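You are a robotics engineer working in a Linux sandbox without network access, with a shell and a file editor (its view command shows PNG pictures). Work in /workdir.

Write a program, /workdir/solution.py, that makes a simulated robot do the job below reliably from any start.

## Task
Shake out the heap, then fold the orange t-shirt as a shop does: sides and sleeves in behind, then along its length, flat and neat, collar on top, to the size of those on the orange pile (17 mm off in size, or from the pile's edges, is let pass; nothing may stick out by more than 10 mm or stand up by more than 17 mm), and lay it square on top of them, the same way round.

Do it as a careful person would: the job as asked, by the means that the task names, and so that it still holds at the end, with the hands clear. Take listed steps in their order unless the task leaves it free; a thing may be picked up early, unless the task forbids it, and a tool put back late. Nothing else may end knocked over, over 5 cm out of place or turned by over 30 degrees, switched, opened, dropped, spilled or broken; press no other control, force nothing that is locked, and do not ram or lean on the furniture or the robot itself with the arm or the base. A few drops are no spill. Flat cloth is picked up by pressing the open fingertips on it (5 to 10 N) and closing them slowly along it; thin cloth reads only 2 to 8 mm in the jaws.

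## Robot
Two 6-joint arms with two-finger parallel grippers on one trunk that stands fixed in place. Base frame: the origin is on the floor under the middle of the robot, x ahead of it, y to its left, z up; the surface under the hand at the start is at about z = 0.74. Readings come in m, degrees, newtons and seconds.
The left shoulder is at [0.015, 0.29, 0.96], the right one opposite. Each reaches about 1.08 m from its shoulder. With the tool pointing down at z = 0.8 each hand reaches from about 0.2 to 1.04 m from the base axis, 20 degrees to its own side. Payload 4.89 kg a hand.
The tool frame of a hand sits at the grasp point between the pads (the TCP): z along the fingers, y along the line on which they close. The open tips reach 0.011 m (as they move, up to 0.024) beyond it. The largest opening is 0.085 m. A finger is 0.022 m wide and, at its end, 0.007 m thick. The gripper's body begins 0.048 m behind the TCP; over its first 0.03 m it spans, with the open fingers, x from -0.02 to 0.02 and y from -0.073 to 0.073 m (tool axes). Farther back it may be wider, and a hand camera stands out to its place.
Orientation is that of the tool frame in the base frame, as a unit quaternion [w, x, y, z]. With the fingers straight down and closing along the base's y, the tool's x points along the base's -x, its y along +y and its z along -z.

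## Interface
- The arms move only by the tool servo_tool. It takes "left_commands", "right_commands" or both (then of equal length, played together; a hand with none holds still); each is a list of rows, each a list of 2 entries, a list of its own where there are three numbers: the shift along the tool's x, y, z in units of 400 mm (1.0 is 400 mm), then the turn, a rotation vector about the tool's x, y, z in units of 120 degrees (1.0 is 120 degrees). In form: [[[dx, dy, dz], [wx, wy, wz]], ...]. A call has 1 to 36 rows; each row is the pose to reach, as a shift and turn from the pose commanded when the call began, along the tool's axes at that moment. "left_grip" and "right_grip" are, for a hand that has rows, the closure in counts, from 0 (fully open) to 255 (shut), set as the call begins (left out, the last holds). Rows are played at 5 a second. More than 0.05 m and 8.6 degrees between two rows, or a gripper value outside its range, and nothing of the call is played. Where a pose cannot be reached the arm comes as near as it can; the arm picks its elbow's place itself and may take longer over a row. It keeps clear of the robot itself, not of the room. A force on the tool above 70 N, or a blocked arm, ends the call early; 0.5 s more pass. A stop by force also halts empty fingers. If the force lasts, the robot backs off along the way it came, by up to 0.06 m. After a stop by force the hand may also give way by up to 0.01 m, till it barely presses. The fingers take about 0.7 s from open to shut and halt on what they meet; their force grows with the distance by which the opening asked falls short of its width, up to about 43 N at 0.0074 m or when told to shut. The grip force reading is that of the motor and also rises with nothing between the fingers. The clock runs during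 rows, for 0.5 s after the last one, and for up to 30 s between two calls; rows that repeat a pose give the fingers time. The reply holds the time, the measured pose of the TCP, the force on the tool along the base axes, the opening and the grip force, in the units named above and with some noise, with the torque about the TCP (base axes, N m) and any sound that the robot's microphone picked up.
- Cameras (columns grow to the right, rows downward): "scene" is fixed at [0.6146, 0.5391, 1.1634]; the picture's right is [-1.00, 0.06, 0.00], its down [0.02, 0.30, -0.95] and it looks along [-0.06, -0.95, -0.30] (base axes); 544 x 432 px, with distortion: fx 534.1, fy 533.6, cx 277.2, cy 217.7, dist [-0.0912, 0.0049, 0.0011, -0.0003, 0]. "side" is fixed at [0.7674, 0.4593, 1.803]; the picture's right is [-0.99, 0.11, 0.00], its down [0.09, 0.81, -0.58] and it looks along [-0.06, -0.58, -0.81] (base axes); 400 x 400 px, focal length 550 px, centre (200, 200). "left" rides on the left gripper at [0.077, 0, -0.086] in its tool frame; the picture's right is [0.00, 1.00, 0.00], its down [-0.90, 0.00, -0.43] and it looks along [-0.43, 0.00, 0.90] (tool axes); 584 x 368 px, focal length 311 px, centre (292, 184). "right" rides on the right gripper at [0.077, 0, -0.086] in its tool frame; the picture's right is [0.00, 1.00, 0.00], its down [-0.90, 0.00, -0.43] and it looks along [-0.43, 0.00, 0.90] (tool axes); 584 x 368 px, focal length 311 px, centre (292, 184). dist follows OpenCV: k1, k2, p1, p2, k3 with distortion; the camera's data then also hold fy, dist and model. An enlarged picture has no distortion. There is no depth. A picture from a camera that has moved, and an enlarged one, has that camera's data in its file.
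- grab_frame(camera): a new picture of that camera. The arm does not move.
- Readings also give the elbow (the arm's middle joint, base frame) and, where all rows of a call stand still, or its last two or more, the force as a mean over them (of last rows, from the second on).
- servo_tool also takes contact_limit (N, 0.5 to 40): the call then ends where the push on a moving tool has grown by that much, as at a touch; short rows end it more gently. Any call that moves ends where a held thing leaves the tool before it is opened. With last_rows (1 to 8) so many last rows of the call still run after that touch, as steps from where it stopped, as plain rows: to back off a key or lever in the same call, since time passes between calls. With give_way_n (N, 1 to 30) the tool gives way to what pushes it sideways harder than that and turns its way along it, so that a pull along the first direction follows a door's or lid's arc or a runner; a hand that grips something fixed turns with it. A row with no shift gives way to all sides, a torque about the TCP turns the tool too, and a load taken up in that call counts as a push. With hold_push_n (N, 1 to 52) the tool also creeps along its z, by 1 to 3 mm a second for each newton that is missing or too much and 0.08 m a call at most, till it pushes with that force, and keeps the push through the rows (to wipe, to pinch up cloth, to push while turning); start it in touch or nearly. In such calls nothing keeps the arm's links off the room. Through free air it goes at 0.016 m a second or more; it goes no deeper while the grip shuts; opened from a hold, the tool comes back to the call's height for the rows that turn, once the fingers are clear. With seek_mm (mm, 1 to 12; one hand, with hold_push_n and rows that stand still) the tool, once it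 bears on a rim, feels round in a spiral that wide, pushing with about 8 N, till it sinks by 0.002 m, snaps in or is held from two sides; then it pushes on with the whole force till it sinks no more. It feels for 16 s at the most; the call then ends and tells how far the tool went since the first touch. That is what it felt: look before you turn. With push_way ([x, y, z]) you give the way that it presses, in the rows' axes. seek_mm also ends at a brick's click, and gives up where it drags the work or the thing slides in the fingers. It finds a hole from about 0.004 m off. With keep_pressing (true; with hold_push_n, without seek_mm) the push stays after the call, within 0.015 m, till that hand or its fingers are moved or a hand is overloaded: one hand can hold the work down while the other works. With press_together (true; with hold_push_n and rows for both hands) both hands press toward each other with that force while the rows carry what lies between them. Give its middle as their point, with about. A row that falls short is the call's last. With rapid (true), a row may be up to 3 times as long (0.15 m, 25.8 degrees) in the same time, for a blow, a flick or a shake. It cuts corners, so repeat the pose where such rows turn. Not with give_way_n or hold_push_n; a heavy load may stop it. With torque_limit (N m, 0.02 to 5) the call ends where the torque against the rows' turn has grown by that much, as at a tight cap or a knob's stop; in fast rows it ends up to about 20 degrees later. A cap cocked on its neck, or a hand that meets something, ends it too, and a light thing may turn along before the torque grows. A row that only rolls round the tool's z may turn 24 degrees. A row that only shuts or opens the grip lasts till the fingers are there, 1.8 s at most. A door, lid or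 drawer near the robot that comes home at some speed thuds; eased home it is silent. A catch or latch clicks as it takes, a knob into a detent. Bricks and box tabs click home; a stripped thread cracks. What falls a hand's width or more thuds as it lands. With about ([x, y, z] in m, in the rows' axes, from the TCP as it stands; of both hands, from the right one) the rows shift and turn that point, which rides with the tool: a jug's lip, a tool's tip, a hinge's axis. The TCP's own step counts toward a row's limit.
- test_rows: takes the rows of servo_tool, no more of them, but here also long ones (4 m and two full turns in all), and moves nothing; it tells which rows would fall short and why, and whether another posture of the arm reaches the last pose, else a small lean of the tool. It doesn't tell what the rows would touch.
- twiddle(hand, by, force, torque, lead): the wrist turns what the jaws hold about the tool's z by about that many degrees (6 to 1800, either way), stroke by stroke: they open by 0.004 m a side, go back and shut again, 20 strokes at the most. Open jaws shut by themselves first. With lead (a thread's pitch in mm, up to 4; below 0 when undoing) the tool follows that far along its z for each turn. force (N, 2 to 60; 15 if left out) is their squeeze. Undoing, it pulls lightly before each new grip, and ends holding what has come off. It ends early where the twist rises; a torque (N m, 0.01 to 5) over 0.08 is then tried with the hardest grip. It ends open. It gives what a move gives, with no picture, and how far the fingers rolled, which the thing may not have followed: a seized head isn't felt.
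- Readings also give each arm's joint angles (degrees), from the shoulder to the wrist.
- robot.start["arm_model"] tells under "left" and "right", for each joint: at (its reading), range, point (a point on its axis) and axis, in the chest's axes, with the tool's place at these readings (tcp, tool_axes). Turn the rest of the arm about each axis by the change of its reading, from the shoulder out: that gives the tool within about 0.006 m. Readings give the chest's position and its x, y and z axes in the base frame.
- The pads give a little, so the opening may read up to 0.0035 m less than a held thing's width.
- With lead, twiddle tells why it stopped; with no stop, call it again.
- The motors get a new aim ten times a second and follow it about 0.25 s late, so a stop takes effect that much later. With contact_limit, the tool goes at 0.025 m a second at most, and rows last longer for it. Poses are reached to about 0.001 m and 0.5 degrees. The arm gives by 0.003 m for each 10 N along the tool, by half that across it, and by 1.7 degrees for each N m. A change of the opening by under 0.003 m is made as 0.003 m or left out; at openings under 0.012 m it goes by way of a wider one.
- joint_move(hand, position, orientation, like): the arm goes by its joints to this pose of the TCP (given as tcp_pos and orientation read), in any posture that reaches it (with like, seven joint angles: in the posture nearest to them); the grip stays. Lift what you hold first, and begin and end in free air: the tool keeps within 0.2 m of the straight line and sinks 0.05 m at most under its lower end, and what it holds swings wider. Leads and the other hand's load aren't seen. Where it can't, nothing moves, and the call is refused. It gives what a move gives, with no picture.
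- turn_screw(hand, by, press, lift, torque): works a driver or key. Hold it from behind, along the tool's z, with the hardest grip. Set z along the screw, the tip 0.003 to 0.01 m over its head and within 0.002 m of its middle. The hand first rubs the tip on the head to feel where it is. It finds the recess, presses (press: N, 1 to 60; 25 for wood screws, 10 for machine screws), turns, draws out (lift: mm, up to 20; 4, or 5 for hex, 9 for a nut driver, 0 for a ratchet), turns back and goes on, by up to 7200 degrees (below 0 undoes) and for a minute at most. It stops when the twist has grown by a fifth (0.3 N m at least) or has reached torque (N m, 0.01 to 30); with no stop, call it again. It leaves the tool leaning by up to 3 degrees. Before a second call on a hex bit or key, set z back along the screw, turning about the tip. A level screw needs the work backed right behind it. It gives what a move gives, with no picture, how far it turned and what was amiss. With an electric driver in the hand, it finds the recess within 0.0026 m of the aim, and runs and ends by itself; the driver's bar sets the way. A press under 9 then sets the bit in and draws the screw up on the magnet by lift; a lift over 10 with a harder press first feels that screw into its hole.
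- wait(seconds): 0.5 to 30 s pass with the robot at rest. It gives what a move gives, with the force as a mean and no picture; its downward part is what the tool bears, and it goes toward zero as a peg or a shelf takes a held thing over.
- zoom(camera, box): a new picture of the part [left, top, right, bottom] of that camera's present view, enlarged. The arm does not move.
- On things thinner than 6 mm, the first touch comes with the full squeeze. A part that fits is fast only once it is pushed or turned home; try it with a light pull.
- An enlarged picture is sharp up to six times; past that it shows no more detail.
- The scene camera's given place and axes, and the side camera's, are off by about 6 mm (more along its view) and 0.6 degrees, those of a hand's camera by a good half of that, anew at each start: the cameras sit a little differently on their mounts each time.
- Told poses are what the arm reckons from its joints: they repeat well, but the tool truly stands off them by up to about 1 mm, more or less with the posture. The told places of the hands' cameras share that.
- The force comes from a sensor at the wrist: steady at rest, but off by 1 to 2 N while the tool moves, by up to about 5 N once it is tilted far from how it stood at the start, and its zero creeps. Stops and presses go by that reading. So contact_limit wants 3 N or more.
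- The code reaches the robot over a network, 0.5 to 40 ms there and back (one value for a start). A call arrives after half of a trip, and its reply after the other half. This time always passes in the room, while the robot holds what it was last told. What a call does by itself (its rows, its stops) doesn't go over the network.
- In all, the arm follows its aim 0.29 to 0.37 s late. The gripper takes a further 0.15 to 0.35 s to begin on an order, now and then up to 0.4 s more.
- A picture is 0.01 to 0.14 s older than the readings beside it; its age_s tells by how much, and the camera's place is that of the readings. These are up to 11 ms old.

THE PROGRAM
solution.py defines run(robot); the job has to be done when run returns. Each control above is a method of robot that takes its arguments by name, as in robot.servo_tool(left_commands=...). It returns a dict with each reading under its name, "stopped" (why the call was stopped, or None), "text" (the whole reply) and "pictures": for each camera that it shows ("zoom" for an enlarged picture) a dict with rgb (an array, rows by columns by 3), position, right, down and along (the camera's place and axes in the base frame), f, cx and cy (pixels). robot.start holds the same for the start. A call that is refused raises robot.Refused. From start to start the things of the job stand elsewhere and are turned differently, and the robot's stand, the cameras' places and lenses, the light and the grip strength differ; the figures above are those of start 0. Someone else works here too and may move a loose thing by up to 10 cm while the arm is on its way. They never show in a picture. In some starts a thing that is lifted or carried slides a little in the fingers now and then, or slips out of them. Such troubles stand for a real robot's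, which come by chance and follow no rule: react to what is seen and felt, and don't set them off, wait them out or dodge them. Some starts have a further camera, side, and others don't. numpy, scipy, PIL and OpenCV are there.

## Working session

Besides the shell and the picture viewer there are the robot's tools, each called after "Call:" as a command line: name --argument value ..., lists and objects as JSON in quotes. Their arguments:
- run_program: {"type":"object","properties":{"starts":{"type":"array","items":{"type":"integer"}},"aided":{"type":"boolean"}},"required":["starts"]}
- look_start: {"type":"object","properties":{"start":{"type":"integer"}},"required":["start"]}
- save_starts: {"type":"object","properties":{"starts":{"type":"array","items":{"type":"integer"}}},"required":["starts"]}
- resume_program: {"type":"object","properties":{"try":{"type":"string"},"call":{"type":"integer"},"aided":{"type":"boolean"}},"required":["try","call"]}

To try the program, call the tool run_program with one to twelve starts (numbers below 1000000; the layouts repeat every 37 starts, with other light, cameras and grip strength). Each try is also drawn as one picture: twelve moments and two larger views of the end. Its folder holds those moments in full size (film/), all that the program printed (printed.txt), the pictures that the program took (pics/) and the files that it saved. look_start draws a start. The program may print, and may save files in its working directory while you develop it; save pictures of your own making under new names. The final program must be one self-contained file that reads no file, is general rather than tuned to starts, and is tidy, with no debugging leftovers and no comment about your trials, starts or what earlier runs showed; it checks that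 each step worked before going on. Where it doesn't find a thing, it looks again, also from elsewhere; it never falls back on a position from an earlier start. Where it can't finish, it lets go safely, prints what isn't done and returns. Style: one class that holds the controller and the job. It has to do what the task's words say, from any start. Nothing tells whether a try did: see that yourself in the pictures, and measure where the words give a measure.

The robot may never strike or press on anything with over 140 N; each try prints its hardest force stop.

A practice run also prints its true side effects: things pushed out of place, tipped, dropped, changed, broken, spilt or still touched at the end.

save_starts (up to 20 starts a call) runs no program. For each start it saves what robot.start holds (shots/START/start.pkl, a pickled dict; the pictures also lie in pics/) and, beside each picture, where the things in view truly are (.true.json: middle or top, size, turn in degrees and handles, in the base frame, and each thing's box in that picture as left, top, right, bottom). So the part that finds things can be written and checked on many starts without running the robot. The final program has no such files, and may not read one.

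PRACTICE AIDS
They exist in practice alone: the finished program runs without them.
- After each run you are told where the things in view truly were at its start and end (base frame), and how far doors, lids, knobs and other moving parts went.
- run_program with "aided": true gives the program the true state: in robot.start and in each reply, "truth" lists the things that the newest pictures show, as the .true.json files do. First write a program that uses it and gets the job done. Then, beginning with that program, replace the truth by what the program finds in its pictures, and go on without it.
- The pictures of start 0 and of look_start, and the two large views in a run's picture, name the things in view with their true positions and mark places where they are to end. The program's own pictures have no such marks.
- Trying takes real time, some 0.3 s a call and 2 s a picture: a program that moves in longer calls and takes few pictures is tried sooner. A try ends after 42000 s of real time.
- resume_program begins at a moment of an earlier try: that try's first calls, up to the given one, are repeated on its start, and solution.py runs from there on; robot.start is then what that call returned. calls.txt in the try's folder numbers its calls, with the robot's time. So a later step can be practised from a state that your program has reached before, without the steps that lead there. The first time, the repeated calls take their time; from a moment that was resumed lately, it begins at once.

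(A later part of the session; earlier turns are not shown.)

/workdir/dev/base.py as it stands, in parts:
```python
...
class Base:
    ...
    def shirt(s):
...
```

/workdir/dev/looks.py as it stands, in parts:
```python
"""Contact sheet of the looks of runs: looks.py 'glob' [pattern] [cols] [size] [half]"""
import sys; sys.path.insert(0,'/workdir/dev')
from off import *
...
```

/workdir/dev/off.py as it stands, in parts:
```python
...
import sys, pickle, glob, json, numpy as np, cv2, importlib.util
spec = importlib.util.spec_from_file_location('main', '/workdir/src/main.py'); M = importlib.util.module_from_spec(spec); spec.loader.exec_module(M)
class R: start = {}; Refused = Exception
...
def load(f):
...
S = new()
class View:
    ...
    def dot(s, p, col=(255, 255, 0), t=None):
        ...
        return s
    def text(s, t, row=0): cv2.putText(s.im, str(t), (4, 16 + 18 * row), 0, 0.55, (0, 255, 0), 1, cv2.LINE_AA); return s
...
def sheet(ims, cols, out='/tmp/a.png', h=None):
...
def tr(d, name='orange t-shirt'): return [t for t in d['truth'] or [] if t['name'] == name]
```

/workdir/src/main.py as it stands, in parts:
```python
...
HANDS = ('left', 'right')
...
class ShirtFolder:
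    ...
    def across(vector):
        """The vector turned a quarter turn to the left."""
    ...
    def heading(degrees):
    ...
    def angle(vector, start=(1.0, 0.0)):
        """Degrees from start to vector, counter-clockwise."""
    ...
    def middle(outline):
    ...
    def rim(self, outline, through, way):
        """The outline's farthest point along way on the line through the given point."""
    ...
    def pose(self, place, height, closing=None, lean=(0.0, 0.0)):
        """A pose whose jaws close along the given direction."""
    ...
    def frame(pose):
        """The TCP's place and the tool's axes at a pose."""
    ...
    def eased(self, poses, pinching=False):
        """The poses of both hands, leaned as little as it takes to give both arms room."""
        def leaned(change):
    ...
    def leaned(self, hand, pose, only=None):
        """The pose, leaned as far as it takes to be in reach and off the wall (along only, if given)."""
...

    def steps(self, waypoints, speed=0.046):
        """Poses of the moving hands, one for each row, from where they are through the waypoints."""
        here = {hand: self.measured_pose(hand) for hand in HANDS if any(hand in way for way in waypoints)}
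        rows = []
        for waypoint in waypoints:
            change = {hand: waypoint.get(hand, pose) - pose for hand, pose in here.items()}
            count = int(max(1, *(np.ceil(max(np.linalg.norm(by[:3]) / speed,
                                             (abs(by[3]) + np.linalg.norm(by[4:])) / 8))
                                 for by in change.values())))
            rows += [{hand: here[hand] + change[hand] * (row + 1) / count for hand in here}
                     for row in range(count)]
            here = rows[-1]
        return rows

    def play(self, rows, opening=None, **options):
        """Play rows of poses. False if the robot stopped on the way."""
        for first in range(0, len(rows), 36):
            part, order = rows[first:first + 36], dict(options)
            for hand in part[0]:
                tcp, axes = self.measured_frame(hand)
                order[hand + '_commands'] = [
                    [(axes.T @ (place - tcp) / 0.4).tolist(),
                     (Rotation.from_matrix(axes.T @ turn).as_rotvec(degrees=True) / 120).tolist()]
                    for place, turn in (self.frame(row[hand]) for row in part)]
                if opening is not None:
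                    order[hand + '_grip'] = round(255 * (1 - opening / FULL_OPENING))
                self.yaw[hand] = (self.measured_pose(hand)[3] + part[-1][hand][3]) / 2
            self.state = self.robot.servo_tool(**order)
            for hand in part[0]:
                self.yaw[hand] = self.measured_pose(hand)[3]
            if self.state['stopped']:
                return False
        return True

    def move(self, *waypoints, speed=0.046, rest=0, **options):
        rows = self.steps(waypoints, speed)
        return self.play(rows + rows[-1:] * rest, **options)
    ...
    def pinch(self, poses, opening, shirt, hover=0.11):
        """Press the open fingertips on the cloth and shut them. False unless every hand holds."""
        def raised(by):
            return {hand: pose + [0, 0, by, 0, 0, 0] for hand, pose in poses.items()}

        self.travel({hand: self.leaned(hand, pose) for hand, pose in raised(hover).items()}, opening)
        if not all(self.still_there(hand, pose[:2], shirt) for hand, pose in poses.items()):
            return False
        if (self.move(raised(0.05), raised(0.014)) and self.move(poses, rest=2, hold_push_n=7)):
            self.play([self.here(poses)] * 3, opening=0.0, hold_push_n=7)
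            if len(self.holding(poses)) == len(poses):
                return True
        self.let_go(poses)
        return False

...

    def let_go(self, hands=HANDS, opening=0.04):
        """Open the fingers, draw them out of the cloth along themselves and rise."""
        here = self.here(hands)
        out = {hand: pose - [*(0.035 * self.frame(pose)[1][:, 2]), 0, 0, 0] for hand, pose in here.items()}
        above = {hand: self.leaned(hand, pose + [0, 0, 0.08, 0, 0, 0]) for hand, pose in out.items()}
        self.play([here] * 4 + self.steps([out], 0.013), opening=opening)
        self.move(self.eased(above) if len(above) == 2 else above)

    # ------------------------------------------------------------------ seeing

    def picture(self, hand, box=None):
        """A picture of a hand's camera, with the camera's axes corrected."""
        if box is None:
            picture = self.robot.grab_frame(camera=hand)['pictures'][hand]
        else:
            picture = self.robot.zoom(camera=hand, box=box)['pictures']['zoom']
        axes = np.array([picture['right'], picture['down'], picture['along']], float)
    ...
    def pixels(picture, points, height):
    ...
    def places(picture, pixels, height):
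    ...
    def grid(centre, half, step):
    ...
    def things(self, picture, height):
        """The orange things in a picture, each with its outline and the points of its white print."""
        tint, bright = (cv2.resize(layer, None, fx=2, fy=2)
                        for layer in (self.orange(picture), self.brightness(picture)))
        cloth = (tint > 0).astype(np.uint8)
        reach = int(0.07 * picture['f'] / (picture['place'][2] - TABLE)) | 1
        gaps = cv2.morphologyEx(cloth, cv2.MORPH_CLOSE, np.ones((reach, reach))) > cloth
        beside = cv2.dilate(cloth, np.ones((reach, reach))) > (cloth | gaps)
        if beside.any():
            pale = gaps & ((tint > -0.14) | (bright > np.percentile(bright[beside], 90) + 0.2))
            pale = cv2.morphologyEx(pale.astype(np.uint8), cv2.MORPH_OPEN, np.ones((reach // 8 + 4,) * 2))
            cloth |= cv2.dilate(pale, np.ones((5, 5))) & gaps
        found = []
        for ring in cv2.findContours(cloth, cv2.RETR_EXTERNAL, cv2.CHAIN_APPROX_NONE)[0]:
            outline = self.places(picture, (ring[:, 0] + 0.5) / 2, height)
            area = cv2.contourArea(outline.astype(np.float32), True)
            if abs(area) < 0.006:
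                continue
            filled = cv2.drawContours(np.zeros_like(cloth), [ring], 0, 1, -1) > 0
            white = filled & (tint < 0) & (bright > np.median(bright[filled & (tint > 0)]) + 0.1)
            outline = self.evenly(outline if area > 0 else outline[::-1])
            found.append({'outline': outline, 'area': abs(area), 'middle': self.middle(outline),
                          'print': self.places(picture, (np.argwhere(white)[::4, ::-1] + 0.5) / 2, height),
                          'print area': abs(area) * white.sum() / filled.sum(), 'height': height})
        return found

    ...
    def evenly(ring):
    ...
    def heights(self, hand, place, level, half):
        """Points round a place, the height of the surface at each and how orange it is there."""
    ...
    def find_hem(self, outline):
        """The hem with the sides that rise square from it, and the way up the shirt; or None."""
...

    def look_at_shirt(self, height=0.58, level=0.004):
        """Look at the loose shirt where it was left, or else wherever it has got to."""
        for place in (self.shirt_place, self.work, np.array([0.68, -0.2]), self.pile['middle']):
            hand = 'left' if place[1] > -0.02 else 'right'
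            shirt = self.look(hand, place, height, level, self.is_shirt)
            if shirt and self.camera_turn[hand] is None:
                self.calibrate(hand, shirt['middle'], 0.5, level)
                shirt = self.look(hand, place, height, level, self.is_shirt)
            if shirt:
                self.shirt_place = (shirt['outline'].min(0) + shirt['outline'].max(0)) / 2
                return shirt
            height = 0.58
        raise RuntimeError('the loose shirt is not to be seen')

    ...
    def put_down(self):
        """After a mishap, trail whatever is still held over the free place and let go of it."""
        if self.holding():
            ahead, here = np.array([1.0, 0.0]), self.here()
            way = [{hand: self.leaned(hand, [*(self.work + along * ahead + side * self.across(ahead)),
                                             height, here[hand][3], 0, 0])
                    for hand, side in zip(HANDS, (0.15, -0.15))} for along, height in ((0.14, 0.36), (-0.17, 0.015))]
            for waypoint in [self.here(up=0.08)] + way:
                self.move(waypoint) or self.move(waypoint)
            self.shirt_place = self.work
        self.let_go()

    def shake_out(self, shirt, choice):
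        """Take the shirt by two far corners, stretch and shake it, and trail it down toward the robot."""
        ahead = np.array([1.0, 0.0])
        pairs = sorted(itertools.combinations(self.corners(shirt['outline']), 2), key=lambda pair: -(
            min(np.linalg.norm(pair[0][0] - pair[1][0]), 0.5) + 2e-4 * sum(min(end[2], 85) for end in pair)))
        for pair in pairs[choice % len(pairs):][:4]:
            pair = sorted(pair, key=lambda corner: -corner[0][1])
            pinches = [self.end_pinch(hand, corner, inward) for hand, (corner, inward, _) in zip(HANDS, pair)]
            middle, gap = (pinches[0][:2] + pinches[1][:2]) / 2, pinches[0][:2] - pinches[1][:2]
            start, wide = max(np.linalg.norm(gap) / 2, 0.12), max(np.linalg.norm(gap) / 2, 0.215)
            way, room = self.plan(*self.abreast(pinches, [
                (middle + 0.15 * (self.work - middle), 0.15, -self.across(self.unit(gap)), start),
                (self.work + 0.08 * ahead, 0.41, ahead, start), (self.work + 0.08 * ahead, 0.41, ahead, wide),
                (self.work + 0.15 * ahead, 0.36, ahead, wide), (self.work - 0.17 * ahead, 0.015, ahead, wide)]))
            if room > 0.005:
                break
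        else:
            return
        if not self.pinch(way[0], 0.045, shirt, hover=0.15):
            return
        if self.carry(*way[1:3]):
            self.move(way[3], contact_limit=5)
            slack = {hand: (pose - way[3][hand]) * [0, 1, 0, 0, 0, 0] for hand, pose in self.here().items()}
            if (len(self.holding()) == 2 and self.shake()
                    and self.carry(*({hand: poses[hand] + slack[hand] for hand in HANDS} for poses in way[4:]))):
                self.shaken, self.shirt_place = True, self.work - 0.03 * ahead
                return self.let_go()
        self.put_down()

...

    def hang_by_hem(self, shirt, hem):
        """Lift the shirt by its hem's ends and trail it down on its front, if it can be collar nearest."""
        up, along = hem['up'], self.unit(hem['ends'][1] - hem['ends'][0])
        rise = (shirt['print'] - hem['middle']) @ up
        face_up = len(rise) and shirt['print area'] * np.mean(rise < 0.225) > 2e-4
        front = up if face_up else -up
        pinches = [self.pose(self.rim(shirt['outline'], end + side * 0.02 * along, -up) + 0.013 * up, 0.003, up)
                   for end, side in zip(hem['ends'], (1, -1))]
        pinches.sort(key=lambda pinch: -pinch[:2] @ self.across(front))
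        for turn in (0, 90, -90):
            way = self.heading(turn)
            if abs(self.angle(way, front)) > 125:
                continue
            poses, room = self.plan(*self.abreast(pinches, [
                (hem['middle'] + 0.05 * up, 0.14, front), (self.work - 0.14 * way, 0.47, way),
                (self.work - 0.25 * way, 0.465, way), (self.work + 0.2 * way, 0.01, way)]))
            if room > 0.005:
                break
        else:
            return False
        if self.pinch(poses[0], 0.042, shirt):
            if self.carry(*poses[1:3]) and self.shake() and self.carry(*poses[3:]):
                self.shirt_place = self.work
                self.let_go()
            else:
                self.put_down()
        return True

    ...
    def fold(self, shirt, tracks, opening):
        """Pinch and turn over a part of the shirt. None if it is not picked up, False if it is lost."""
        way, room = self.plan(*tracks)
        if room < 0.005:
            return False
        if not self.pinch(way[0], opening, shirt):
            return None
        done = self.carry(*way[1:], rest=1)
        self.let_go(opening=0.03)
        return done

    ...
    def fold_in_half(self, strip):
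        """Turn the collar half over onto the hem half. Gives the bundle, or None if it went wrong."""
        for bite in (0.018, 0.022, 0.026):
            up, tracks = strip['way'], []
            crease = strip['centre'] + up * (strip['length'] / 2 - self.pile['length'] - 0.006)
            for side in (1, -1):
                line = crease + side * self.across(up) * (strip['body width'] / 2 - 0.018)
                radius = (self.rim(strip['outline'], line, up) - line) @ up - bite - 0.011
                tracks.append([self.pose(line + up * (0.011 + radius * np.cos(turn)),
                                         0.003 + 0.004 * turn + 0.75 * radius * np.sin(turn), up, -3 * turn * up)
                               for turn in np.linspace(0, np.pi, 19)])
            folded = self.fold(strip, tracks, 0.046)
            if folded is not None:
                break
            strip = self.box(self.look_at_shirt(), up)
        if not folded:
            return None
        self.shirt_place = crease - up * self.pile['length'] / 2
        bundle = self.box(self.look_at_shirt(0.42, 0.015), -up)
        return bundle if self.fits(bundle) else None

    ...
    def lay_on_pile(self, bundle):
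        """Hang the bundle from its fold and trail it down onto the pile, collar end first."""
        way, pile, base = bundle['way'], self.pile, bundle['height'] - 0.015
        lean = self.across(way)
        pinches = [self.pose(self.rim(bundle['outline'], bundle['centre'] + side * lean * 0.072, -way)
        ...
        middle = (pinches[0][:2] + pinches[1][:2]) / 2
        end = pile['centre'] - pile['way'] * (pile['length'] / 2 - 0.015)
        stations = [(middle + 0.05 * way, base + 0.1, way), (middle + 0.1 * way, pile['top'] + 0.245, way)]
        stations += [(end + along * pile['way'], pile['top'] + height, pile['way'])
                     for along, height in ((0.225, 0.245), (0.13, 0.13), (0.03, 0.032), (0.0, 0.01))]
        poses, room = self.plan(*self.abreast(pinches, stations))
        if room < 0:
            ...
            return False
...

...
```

View /workdir/runs/011_start2/film.png

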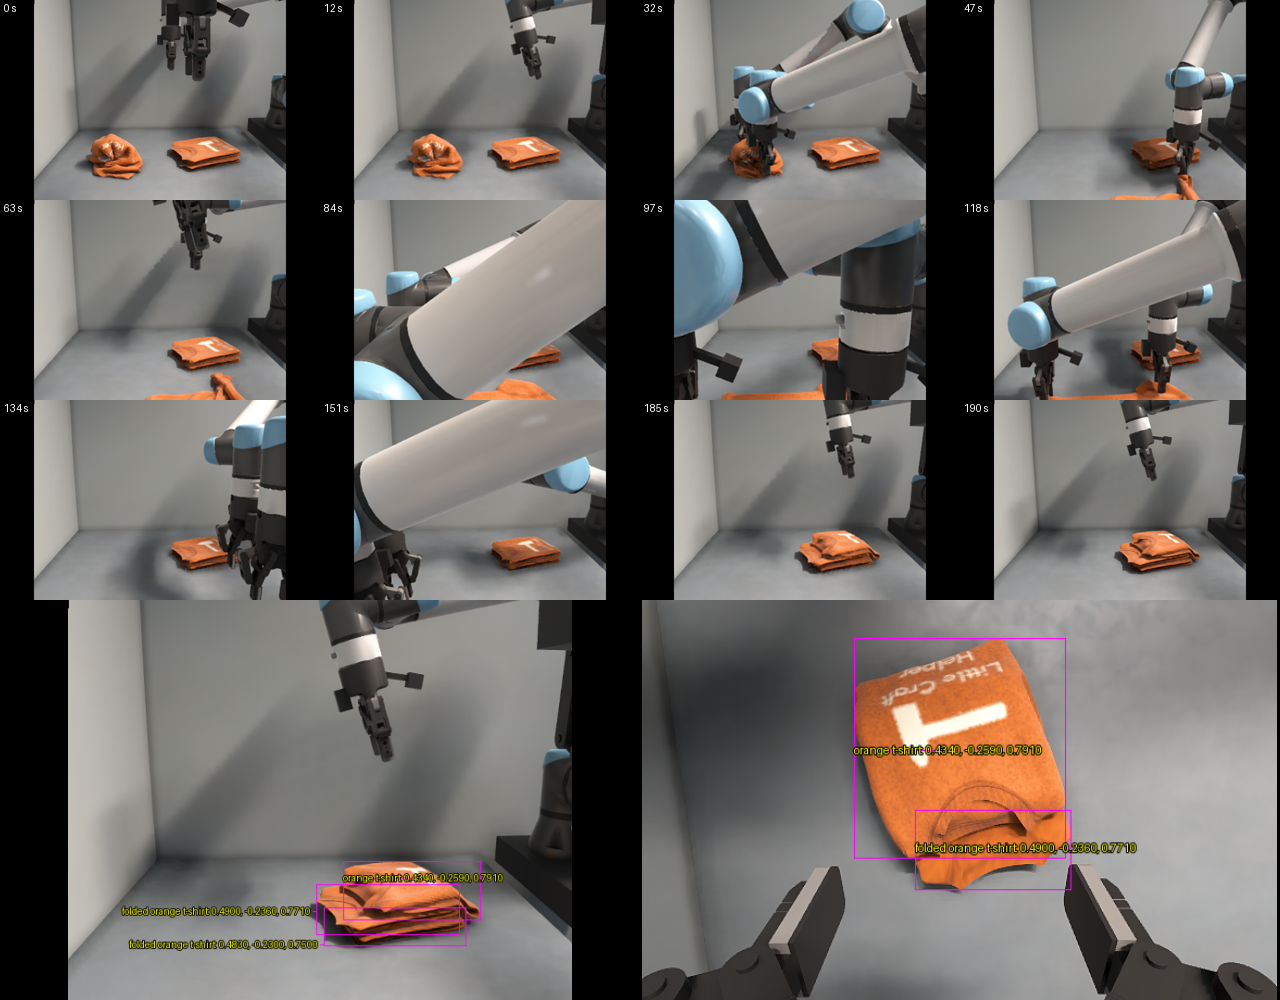

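```bash
cd /workdir && cat > dev/ends.py <<'EOF'
import sys; sys.path.insert(0,'/workdir/dev')
from off import *
import os
from scipy.interpolate import RegularGridInterpolator as RG
ims=[];ims2=[]
for r in sorted(sum((glob.glob('/workdir/runs/'+g) for g in sys.argv[1].split(',')),[])):
    fs=sorted(glob.glob(r+'/*heights.pkl'))
    if len(fs)<2: continue
    d=load(fs[-1]); pts,surf,orange=d['result'][:3]; P=d['pile']
    T=sorted(tr(d,'folded orange t-shirt'),key=lambda t:-t['centre'][2])
    c,w=(np.array(T[0]['centre'][:2]),S.heading(T[0]['yaw']+90)) if T else (P['centre'],P['way']); A=np.array([w,S.across(w)])
    g=S.grid((0,0),0.15,0.001); W=g@A+c
    H=RG((pts[:,0,0],pts[0,:,1]),surf,bounds_error=False,fill_value=0)(W)
    px=(S.pixels(d['pic'],W,0.055)-0.5).astype(np.float32); im=cv2.remap(np.ascontiguousarray(d['pic']['rgb'][:,:,::-1]),px,None,cv2.INTER_LINEAR)
    hm=cv2.applyColorMap(np.clip((H-0.03)/0.06*255,0,255).astype(np.uint8),cv2.COLORMAP_TURBO)
    inner=(np.abs(g[...,0])<0.085)&(np.abs(g[...,1])<0.075)
    for k in (im,hm): cv2.rectangle(k,(150-94,150-114),(150+94,150+114),(255,255,255),1)
    cv2.putText(im,os.path.basename(r),(4,14),0,0.5,(0,255,0)); cv2.putText(hm,'med %.0f p98 %.0f max %.0f top %.0f'%(*(1000*np.percentile(H[inner],[50,98,100])),P['top']*1000),(4,14),0,0.5,(255,255,255))
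    ims.append(im); ims2.append(hm); print(r[-14:],'pile err',((P['centre']-c)@A.T).round(4),round(S.angle(P['way'],w),1),'top',P['top'],[t['top_z'] for t in tr(d)])
sheet(ims+ims2,len(ims))
EOF
python3 dev/ends.py '011_*'
```

```text
uns/011_start1 pile err [-0.0012  0.0021] -0.1 top 0.038000000000000006 [0.78]
ns/011_start13 pile err [-0.0008  0.0013] 0.3 top 0.037000000000000005 [0.817]
uns/011_start2 pile err [-0.0499 -0.0039] 0.6 top 0.026 [0.816]
ns/011_start29 pile err [-0.0016  0.0001] -0.1 top 0.031000000000000003 [0.787]
ns/011_start31 pile err [0.0021 0.0026] 0.2 top 0.033 [0.822]
uns/011_start7 pile err [-0.0082  0.002 ] -1.3 top 0.031000000000000003 [0.829]
```

View /tmp/a.png

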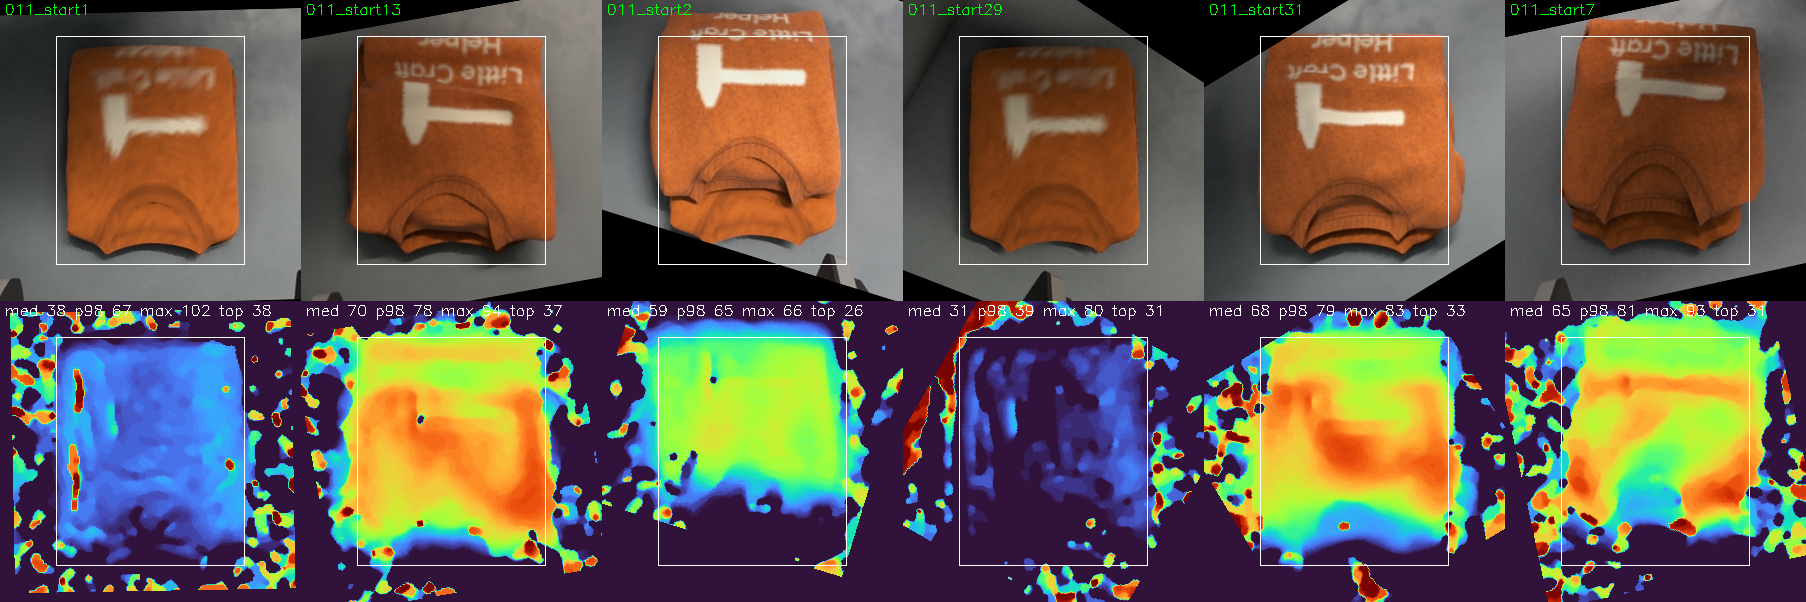

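```bash
cd /workdir && grep -E '^#' runs/011_start2/log.txt | sed -E 's/ l \[.*//; s/real=//' | awk '{printf "%s %s %s %s; ", $1,$2,$3,$4} END {print ""}' | sed -E 's/look_at_shirt/las/g; s/view>travel/v/g; s/open_out>//g; s/fold_sides>//g' | cut -c1-3500; python3 - <<'EOF'
import sys; sys.path.insert(0,'/workdir/dev')
from off import *
import os
ims=[]
for n,k in ((1,'15'),(29,'21'),(2,'12'),(13,'18'),(7,'18'),(31,'15')):
    for f in sorted(glob.glob(f'/workdir/runs/011_start{n}/*hover*')):
        if int(os.path.basename(f)[:2]) in (int(k),int(k)+1):
            d=load(f); ims.append(View(d['pic'],d['place'],0.06,0.0004).dot(d['place']).text(f'{n}'))
sheet(ims[0::2]+ims[1::2],6)
EOF
```

```text
#1 [survey>v] t=2.5 5; #3 [survey>calibrate>v] t=6.7 15; #6 [survey>calibrate>v] t=10.8 28; #9 [survey>heights>heights>v] t=12.3 33; #12 [survey>heights>heights>v] t=13.8 39; #15 [survey>heights>heights>v] t=15.3 44; #18 [survey>measure_pile>look>look>v] t=16.9 50; #21 [las>look>look>v] t=19.5 60; #24 [shake_out>pinch>travel] t=23.6 74; #27 [shake_out>pinch] t=25.2 100; #28 [shake_out>pinch] t=26.5 149; #29 [shake_out>pinch] t=32.5 366; #30 [shake_out>carry] t=36.6 489; #31 [shake_out] t=41.2 620; #32 [shake_out>shake] t=43.6 705; #33 [shake_out>carry] t=46.9 786; #34 [shake_out>let_go] t=50.4 850; #35 [shake_out>let_go] t=51.5 855; #36 [las>look>look>v] t=54.3 861; #39 [las>calibrate>v] t=58.6 876; #42 [las>calibrate>v] t=62.8 888; #45 [las>look>look>v] t=64.3 893; #48 [hang_by_hem>pinch>travel] t=68.7 907; #51 [hang_by_hem>pinch] t=70.1 917; #52 [hang_by_hem>pinch] t=71.3 944; #53 [hang_by_hem>pinch] t=73.3 993; #54 [hang_by_hem>carry] t=76.5 1065; #55 [hang_by_hem>shake] t=79.0 1109; #56 [hang_by_hem>carry] t=83.9 1199; #57 [hang_by_hem>let_go] t=87.5 1237; #58 [hang_by_hem>let_go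] t=88.7 1240; #59 [las>look>look>v] t=92.3 1248; #62 [fold_side>fold>pinch>travel] t=97.2 1263; #65 [fold_side>fold>pinch] t=98.6 1271; #66 [fold_side>fold>pinch] t=99.8 1295; #67 [fold_side>fold>pinch] t=101.7 1349; #68 [fold_side>fold>carry] t=104.9 1452; #69 [fold_side>fold>let_go] t=107.6 1523; #70 [fold_side>fold>let_go] t=108.6 1526; #71 [las>look>look>v] t=112.1 1535; #74 [fold_side>fold>pinch>travel] t=115.5 1545; #77 [fold_side>fold>pinch] t=116.8 1556; #78 [fold_side>fold>pinch] t=118.1 1586; #79 [fold_side>fold>pinch] t=120.1 1658; #80 [fold_side>fold>carry] t=123.4 1775; #81 [fold_side>fold>let_go] t=126.0 1856; #82 [fold_side>fold>let_go] t=127.1 1861; #83 [las>look>look>v] t=130.5 1870; #86 [fold_in_half>fold>pinch>travel] t=134.3 1881; #89 [fold_in_half>fold>pinch] t=135.7 1893; #90 [fold_in_half>fold>pinch] t=136.9 1924; #91 [fold_in_half>fold>pinch] t=143.0 2140; #92 [fold_in_half>fold>carry] t=147.4 2286; #93 [fold_in_half>fold>let_go] t=151.1 2380; #94 [fold_in_half>fold>let_go] t=152.1 2402; #95 [fold_in_half>las>look>look>v] t=155.8 2421; #98 [measure_pile>look>look>v] t=158.6 2429; #101 [lay_on_pile>pinch>travel] t=162.8 2442; #104 [lay_on_pile>pinch] t=164.1 2455; #105 [lay_on_pile>pinch] t=165.4 2492; #106 [lay_on_pile>pinch] t=167.2 2571; #107 [lay_on_pile>carry] t=172.9 2732; #108 [lay_on_pile>carry] t=176.5 2897; #109 [lay_on_pile>let_go] t=180.4 3032; #110 [lay_on_pile>let_go] t=181.4 3038; #111 [look>look>v] t=185.5 3048; #115 [heights>heights>v] t=186.7 3054; #118 [heights>heights>v] t=188.2 3059; #121 [heights>heights>v] t=189.7 3065; 
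```

View /tmp/a.png

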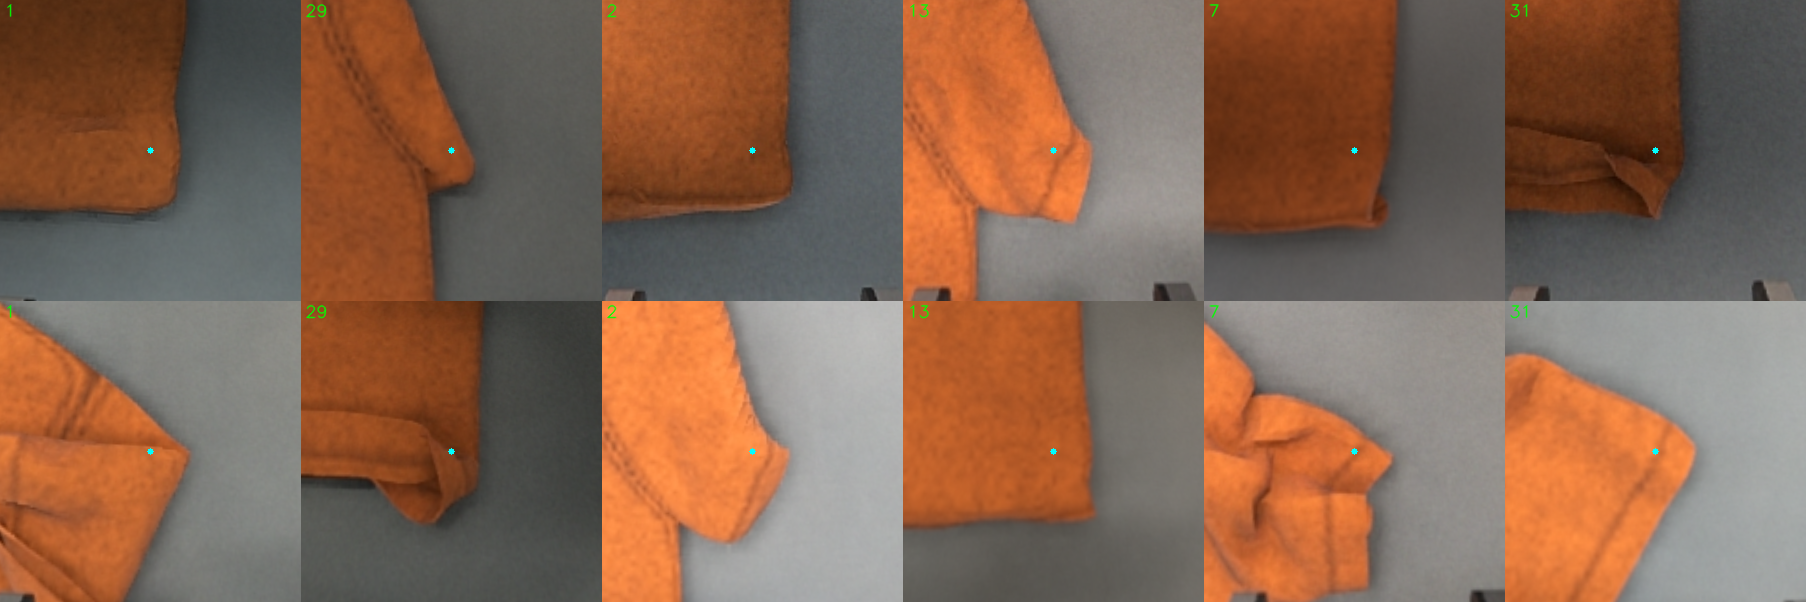

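```bash
cd /workdir && cat dev/e6.py | cut -c1-220 && grep -n -A14 "def pinch\|def release\|def drop" dev/c2.py dev/common.py | cut -c1-200 | head -60
```

```text
def run(robot):
    s = Base(robot); v = startno() // 37; Y = 0.08
    T = s.shirt(); oc = np.array(T['own_corners'])[:, :2]
    pile = [t for t in robot.start['truth'] if t['name'] != 'orange t-shirt'][0]
    mode, la = [('P', 0), ('P', 30), ('P', 30), ('H', 30), ('S', 30), ('P', 20)][v]
    if mode == 'P':
        A = (oc[3] + [-0.015, 0.01], 45); B = (oc[2] + [0.012, 0.008], 58); yl = yr = 0
        if v == 2: yl = -50
        if v == 5: yl = 60
        pinch(s, {'left': A, 'right': B}, w=0.045, hover=0.92)
        W = lambda x, z: two(x, z, 0.222, Y, yl, yr)
        s.go({'left': ([*A[0] + [-0.02, 0.04], 0.9], None), 'right': ([*B[0] + [0, -0.02], 0.9], None)}, W(0.45, 1.15), W(0.29, 1.1), W(0.46, 0.89), W(0.62, 0.775), tag='lay1', step=0.048)
        release(s, H)
        Bd = body(look(s, (0.5, Y), 'lay1', scene=False)); n = Bd['up']; a, b = Bd['corners'][1], Bd['corners'][-1]; e = unit(a - b)
        pts = {'left': (a - 0.02 * e + 0.012 * n, wrap(yaw_of(n))), 'right': (b + 0.02 * e + 0.012 * n, wrap(yaw_of(-n)))}
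        pinch(s, pts)
        half = np.linalg.norm(pts['left'][0] - pts['right'][0]) / 2
        W = lambda x, z: two(x, z, half, Y, -90, 90)
        s.go(W(0.62, 0.98), W(0.88, 0.78), tag='turn')
        release(s, H)
        c = look(s, (0.68, Y), 'turn', scene=False)
    else:
        step1(s)
        Bd = body(look(s, (0.55, Y), 'lay1', scene=False)); n = Bd['up']; a, b = Bd['corners'][-1], Bd['corners'][1]; e = unit(a - b)
        pts = {'left': (a - 0.02 * e + 0.012 * n, wrap(yaw_of(-n))), 'right': (b + 0.02 * e + 0.012 * n, wrap(yaw_of(n)))}
        pinch(s, pts)
        half = np.linalg.norm(pts['left'][0] - pts['right'][0]) / 2
        W = lambda x, z: two(x, z, half, Y, -90, 90)
        s.go(W(0.66, 0.9), W(0.33, 1.23), W(0.78, 0.775), tag='lay2', step=0.048)
        release(s, H)
        c = look(s, (0.58, Y), 'turn', scene=False)
    if mode != 'H':
        Bd = body(c); up, lat = Bd['up'], Bd['lat']
        g = {h: edge_at(c, Bd['o'], up, k * 0.12, lat) - 0.012 * up for h, k in (('left', -1), ('right', 1))}
        pinch(s, {'left': (g['left'], wrap(yaw_of(-up))), 'right': (g['right'], wrap(yaw_of(up)))})
        half = np.linalg.norm(g['left'] - g['right']) / 2 + 0.002
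        W = lambda x, z: two(x, z, half, Y, -90, 90)
        if mode == 'S': s.go(W(0.5, 0.9), W(0.7, 1.18), W(0.76, 1.14), W(0.39, 0.775), tag='lay3', step=0.048)
        else: s.go(W(g['left'][0] - 0.04, 0.81), W(0.43, 0.81), W(0.39, 0.775), tag='drag', step=0.03)
        release(s, H)
        c = look(s, (0.58, Y), 'flat')
    Bd = body(c); up, lat, o = Bd['up'], Bd['lat'], Bd['o']; log(Bd)
    up = unit(Bd['neck'] - o); lat = perp(up); f = 0.09
    for k in (-1, 1):
        out = k * lat; ss, t = (c - o) @ out, (c - o) @ up
        hh, hs = ('left', 'right') if out[1] > 0 else ('right', 'left')
        hem = c[np.argmax(np.where(abs(t - t.min() - 0.025) < 0.003, ss, -1))]
        tip = c[np.argmax(np.where(t > 0.2, ss + 0.25 * t, -1))]
        G = {hh: hem - 0.011 * out, hs: tip - 0.012 * out - 0.004 * up}
        land = {h: g + out * (2 * f + 0.022 - 2 * (g - o) @ out) for h, g in G.items()}
        log('fold', G, land)
        fold(s, G, land, {hh: 0.025, hs: 0.055}, {hh: 0.012, hs: 0.018}, -out, la)
        c = look(s, (0.58, Y), 'side')
    ss, t = (c - o) @ lat, (c - o) @ up
    mid = [np.median(ss[(k * ss > 0.05) & (t > 0.05) & (t < 0.38)]) for k in (1, -1)]
    o = o + lat * np.mean(mid) + up * np.median(t[(abs(ss) < 0.06) & (t < 0.1)]); L = ((c - o) @ up).max(); log('strip', mid, L)
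    G = {h: edge_at(c, o, up, k * 0.072, lat) - 0.012 * up for h, k in (('left', -1), ('right', 1))}
    tf = L - 0.222
    land = {h: g + up * (2 * tf + 0.022 - 2 * (g - o) @ up) for h, g in G.items()}
    fold(s, G, land, {h: 0.09 for h in H}, {h: 0.02 for h in H}, -up, la, n=18)
    c = look(s, (0.66, Y), 'half', z=1.15, zp=TABLE + 0.012); s.snap('side', 'half')
    (cx, cy), (w, h), a = cv2.minAreaRect(c.astype(np.float32)); log('bundle', cx, cy, w, h, a)
    u = max((dirn(a + 90 * k) for k in range(4)), key=lambda d: -d @ up); ctr = V(cx, cy)
    g = edge_at(c, ctr, -u, 0, perp(u)) + 0.015 * u
    s.go({'left': ([0.45, 0.42, 1.1], ori())}, step=0.048)
    y0 = wrap(yaw_of(-u)); pinch(s, {'right': (g, y0)}, w=0.05)
    pu = dirn(pile['yaw'] + 90); pc = V(*pile['centre'][:2]); y1 = y0 + wrap(ang(pu) - ang(u))
    e = pc - pu * (0.11 - 0.022)
    s.go({'right': ([*g + 0.06 * u, 0.87], None)}, {'right': ([*g + 0.12 * u, 1.06], None)}, tag='lift')
    s.snap('scene', 'carry'); s.snap('side', 'carry')
    s.go({'right': ([*e + 0.24 * pu, 1.04], ori(y1))}, hold=3, tag='carry')
    s.go({'right': ([*e + 0.24 * pu, 0.99], None)}, {'right': ([*e + 0.13 * pu, 0.94], None)}, {'right': ([*e + 0.02 * pu, 0.835], None)}, {'right': ([*e, 0.815], None)}, step=0.025, tag='place')
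    s.snap('scene', 'placed')
    letgo(s, ['right'], w=0.04)
    c = look(s, pc, 'end', 'right', z=1.15, zp=0.79); s.snap('side', 'end')
dev/c2.py:61:def pinch2(s, pts, w=0.04, push=7, h0=0.003):
dev/c2.py-62-    """pts {hand: (xy, R)}"""
dev/c2.py-63-    s.go({h: tcp(p, 0.11, R) for h, (p, R) in pts.items()}, {h: tcp(p, h0 + 0.012, R) for h, (p, R) in pts.items()}, grip={h: counts(w) for h in pts}, tag='above', step=0.048, turn=8.4)
dev/c2.py-64-    s.go({h: tcp(p, h0, R) for h, (p, R) in pts.items()}, hold=2, hold_push_n=push, tag='press')
dev/c2.py-65-    s.grip(3, kw=dict(hold_push_n=push), **{h: 255 for h in pts})
--
dev/common.py:7:def pinch(s, pts, w=0.04, push=7, hover=0.88):
dev/common.py-8-    s.go({h: ([*p, hover], ori(y)) for h, (p, y) in pts.items()}, {h: ([*p, 0.777], ori(y)) for h, (p, y) in pts.items()}, grip={h: counts(w) for h in pts}, tag='above', step=0.048, tu
dev/common.py-9-    s.go({h: ([*p, 0.767], ori(y)) for h, (p, y) in pts.items()}, hold=2, hold_push_n=push, tag='press')
dev/common.py-10-    s.grip(3, kw=dict(hold_push_n=push), **{h: 255 for h in pts})
dev/common.py-11-def top(s, c, name, z=1.34):
dev/common.py-12-    s.go({'right': campose([c[0] - 0.13, c[1], z], 0, -11), 'left': ([0.4, 0.45, 1.1], ori())}, grip={'left': 0, 'right': 0}, step=0.048, turn=8.4, hold=1, tag='look')
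dev/common.py-13-    s.snap('right', name); s.snap('right', name + 'z', [112, 20, 472, 300]); s.snap('scene', name)
dev/common.py:14:def release(s, hands, w=0.04, up=0.1):
dev/common.py-15-    s.play({h: [s.pose(h)] * 4 + [(s.pose(h)[0] + [0, 0, up * k / 3], s.pose(h)[1]) for k in (1, 2, 3)] for h in hands}, {h: counts(w) for h in hands}, tag='release')
dev/common.py-16-def two(x, z, half, y, yl=0, yr=0):
dev/common.py-17-    return {'left': ([x, y + half, z], ori(yl)), 'right': ([x, y - half, z], ori(yr))}
dev/common.py-18-def step1(s):
dev/common.py-19-    T = s.shirt(); oc = np.array(T['own_corners'])[:, :2]
dev/common.py-20-    A = (oc[3] + [-0.015, 0.01], 45); B = (oc[2] + [0.012, 0.008], 58)
dev/common.py-21-    pinch(s, {'left': A, 'right': B}, w=0.045, hover=0.92)
dev/common.py-22-    s.go({'left': ([*A[0] + [-0.02, 0.04], 0.9], None), 'right': ([*B[0] + [0, -0.02], 0.9], None)}, two(0.7, 1.17, 0.21, 0.06), two(0.74, 1.12, 0.21, 0.06), two(0.42, 0.78, 0.21, 0.0
dev/common.py-23-    release(s, H)
dev/common.py-24-    s.snap('scene', 'lay1')
```

```bash
cd /workdir && cat > dev/ed.py <<'EOF'
"""Tiny editing helpers: from ed import *; sub(...); rep(...); done()"""
F='/workdir/src/main.py'; T=[open(F).read()]
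def sub(a,b,new):
    s=T[0]; assert s.count(a)==1,(a,s.count(a)); i=s.index(a); j=s.index(b,i+1); T[0]=s[:i]+new+s[j:]
def rep(a,b):
    assert T[0].count(a)==1,(a,T[0].count(a)); T[0]=T[0].replace(a,b)
def done(): open(F,'w').write(T[0])
EOF
PYTHONPATH=dev python3 - <<'EOF'
from ed import *
# print: letters and emblem
rep("""            outline = self.evenly(outline if area > 0 else outline[::-1])
            found.append({'outline': outline, 'area': abs(area), 'middle': self.middle(outline),
                          'print': self.places(picture, (np.argwhere(white)[::4, ::-1] + 0.5) / 2, height),
                          'print area': abs(area) * white.sum() / filled.sum(), 'height': height})
""","""            solid = cv2.morphologyEx(white.astype(np.uint8), cv2.MORPH_OPEN, np.ones((reach // 4,) * 2))
            letters = white > cv2.dilate(solid, np.ones((reach // 3,) * 2))
            outline = self.evenly(outline if area > 0 else outline[::-1])
            found.append({'outline': outline, 'area': abs(area), 'middle': self.middle(outline),
                          'print area': abs(area) * white.sum() / filled.sum(), 'height': height,
                          **{name: self.places(picture, (np.argwhere(part)[::4, ::-1] + 0.5) / 2, height)
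                             for name, part in (('print', white), ('letters', letters))}})
""")
rep("self.play([self.here(poses)] * 3, opening=0.0, hold_push_n=7)","self.play([self.here(poses)] * 2, opening=0.0, hold_push_n=7)")
sub("    def let_go(self","    # ------------------------------------------------------------------ seeing",'''    def let_go(self, hands=HANDS):
        """Open the fingers a little, draw them out of the cloth along themselves and rise."""
        here = self.here(hands)
        out = {hand: pose - [*(0.03 * self.frame(pose)[1][:, 2]), 0, 0, 0] for hand, pose in here.items()}
        above = {hand: self.leaned(hand, pose + [0, 0, 0.08, 0, 0, 0]) for hand, pose in out.items()}
        self.play([here], opening=0.026)
        self.play(self.steps([out], 0.011) + self.steps([out, self.eased(above) if len(above) == 2 else above])[1:],
                  opening=0.05)

''')
rep("""        self.let_go(opening=0.03)
""","""        self.let_go()
""")
rep("(self.work + 0.15 * ahead, 0.36, ahead, wide), (self.work - 0.17 * ahead, 0.015, ahead, wide)]))","(self.work + 0.2 * ahead, 0.35, ahead, wide), (self.work - 0.19 * ahead, 0.015, ahead, wide)]))")
rep("(self.work + 0.08 * ahead, 0.41, ahead, start), (self.work + 0.08 * ahead, 0.41, ahead, wide),","(self.work + 0.12 * ahead, 0.42, ahead, start), (self.work + 0.12 * ahead, 0.42, ahead, wide),")
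sub("        rise = (shirt['print'] - hem['middle']) @ up\n","        for turn in (0, 90, -90):",'''        front = up if self.face_up(shirt, hem) else -up
        pinches = [self.hem_pinch(shirt, end, side * along, up) for end, side in zip(hem['ends'], (1, -1))]
        pinches.sort(key=lambda pinch: -pinch[:2] @ self.across(front))
''')
rep("(self.work + 0.2 * way, 0.01, way)]))","(self.work + 0.2 * way, self.hem_drop, way)]))")
rep("    def hang_by_hem(self",'''    hem_drop = 0.02

    def hem_pinch(self, shirt, end, inward, up):
        return self.pose(self.rim(shirt['outline'], end + 0.017 * up, -inward) + 0.012 * inward, 0.003, inward)

    @staticmethod
    def face_up(shirt, hem):
        """Whether the shirt's body shows its front: the print begins with its letters, well above the hem."""
        if shirt['print area'] < 2e-4:
            return False
        everything, letters = ((shirt[part] - hem['middle']) @ hem['up'] for part in ('print', 'letters'))
        lowest = np.percentile(everything, 2)
        return 0.12 < lowest < 0.23 and np.sum(letters < lowest + 0.025) > 0.6 * np.sum(everything < lowest + 0.025)

    def hang_by_hem(self''')
rep("self.pile['length'] - 0.006)","self.pile['length'] - 0.021)")
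rep("end = pile['centre'] - pile['way'] * (pile['length'] / 2 - 0.015)","end = pile['centre'] - pile['way'] * (pile['length'] / 2 - 0.022)")
rep("pile['top'] + 0.245, way)]","pile['top'] + 0.26, way)]")
rep("((0.225, 0.245), (0.13, 0.13), (0.03, 0.032), (0.0, 0.01))]","((0.228, 0.26), (0.13, 0.145), (0.03, 0.05), (0.0, 0.034))]")
rep("""            return False
        self.let_go()
        return True
""","""            return False
        self.move(self.here(up=-0.02), contact_limit=3)
        self.let_go()
        return True
""")
done()
EOF
cat > /tmp/t7.py <<'EOF'
import sys; sys.path.insert(0,'/workdir/dev')
from off import *
for f in sorted(glob.glob('/workdir/runs/009_start*/*lay1z*.pkl')+glob.glob('/workdir/runs/011_*/0[8]_look_open*')+glob.glob('/workdir/runs/011_*/11_look_open*')):
    d=load(f); s=max(S.things(d['pic'],0.004),key=lambda t:t['area']); h=S.find_hem(s['outline'])
    e,l=((s[p]-h['middle'])@h['up'] for p in ('print','letters'))
    lo=np.percentile(e,2) if len(e) else 0
    print(f[14:40],S.face_up(s,h),round(lo,3),round(np.sum(l<lo+0.025)/max(1,np.sum(e<lo+0.025)),2))
EOF
python3 /tmp/t7.py; grep -n "def let_go" -A9 src/main.py
```

```text
009_start0/02_lay1z_left.p False 0.214 0.11
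009_start111/03_lay1z_left False 0.246 0.0
009_start148/03_lay1z_left False 0.239 0.0
009_start185/02_lay1z_left False 0.215 0.19
009_start37/02_lay1z_left. False 0.209 0.1
009_start74/02_lay1z_left. False 0.215 0.11
011_start1/08_look_openout False 0.197 0.3
011_start1/11_look_openout False 0.201 0.22
011_start13/08_look_openou False 0.207 0.0
011_start13/11_look_openou False 0.197 0.08
011_start2/08_look_openout False 0.218 0.0
011_start2/11_look_openout False 0 0.0
011_start29/08_look_openou False 0.205 0.0
011_start29/11_look_openou False 0.228 0.2
011_start31/08_look_openou False 0.188 0.42
011_start31/11_look_openou False 0.221 0.09
011_start7/08_look_openout False 0.21 0.0
011_start7/11_look_openout False 0.195 0.09
316:    def let_go(self, hands=HANDS):
317-        """Open the fingers a little, draw them out of the cloth along themselves and rise."""
318-        here = self.here(hands)
319-        out = {hand: pose - [*(0.03 * self.frame(pose)[1][:, 2]), 0, 0, 0] for hand, pose in here.items()}
320-        above = {hand: self.leaned(hand, pose + [0, 0, 0.08, 0, 0, 0]) for hand, pose in out.items()}
321-        self.play([here], opening=0.026)
322-        self.play(self.steps([out], 0.011) + self.steps([out, self.eased(above) if len(above) == 2 else above])[1:],
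323-                  opening=0.05)
324-
325-    # ------------------------------------------------------------------ seeing
```

```bash
cd /workdir && PYTHONPATH=dev python3 - <<'EOF'
from ed import *
sub("            solid = cv2.morphologyEx(white","        return found",'''            thickest = cv2.minMaxLoc(cv2.distanceTransform(white.astype(np.uint8), cv2.DIST_L2, 3))[3]
            outline = self.evenly(outline if area > 0 else outline[::-1])
            found.append({'outline': outline, 'area': abs(area), 'middle': self.middle(outline), 'height': height,
                          'print': self.places(picture, (np.argwhere(white)[::4, ::-1] + 0.5) / 2, height),
                          'print area': abs(area) * white.sum() / filled.sum(),
                          'emblem': self.places(picture, np.array([thickest]) / 2, height)[0]})
''')
sub('''        """Whether the shirt's body shows its front''',"    def hang_by_hem",'''        """Whether the shirt's body shows its front: the print's letters lie below its emblem."""
        if shirt['print area'] < 2e-4:
            return False
        lowest = np.percentile((shirt['print'] - hem['middle']) @ hem['up'], 2)
        return 0.12 < lowest < min(0.26, (shirt['emblem'] - hem['middle']) @ hem['up'] - 0.05)

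''')
sub("        self.play([here], opening=0.026)","    # ------------------------------------------------------------------ seeing",'''        self.play([here], opening=0.026)
        self.play(self.steps([out], 0.011) + self.steps([self.eased(above) if len(above) == 2 else above],
                                                        start=out), opening=0.05)

''')
sub("    def steps(self","        rows = []",'''    def steps(self, waypoints, speed=0.046, start=None):
        """Poses of the moving hands, one for each row, from where they are through the waypoints."""
        here = start or self.here([hand for hand in HANDS if any(hand in way for way in waypoints)])
''')
done()
EOF
sed -i "s/e,l=((s\[p\]-h\['middle'\])@h\['up'\] for p in ('print','letters'))/e,l=((s[p]-h['middle'])@h['up'] for p in ('print','emblem'))/; s/round(np.sum(l<lo.*$/round(l,3))/" /tmp/t7.py; python3 /tmp/t7.py
```

```text
009_start0/02_lay1z_left.p True 0.214 0.285
009_start111/03_lay1z_left False 0.246 0.268
009_start148/03_lay1z_left False 0.239 0.266
009_start185/02_lay1z_left True 0.215 0.285
009_start37/02_lay1z_left. True 0.209 0.276
009_start74/02_lay1z_left. True 0.215 0.282
011_start1/08_look_openout False 0.197 0.212
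011_start1/11_look_openout True 0.201 0.292
011_start13/08_look_openou False 0.207 0.22
011_start13/11_look_openou True 0.197 0.283
011_start2/08_look_openout False 0.218 0.248
011_start2/11_look_openout False 0 0.457
011_start29/08_look_openou False 0.205 0.22
011_start29/11_look_openou True 0.228 0.314
011_start31/08_look_openou False 0.188 0.206
011_start31/11_look_openou True 0.221 0.307
011_start7/08_look_openout False 0.21 0.222
011_start7/11_look_openout True 0.195 0.282
```

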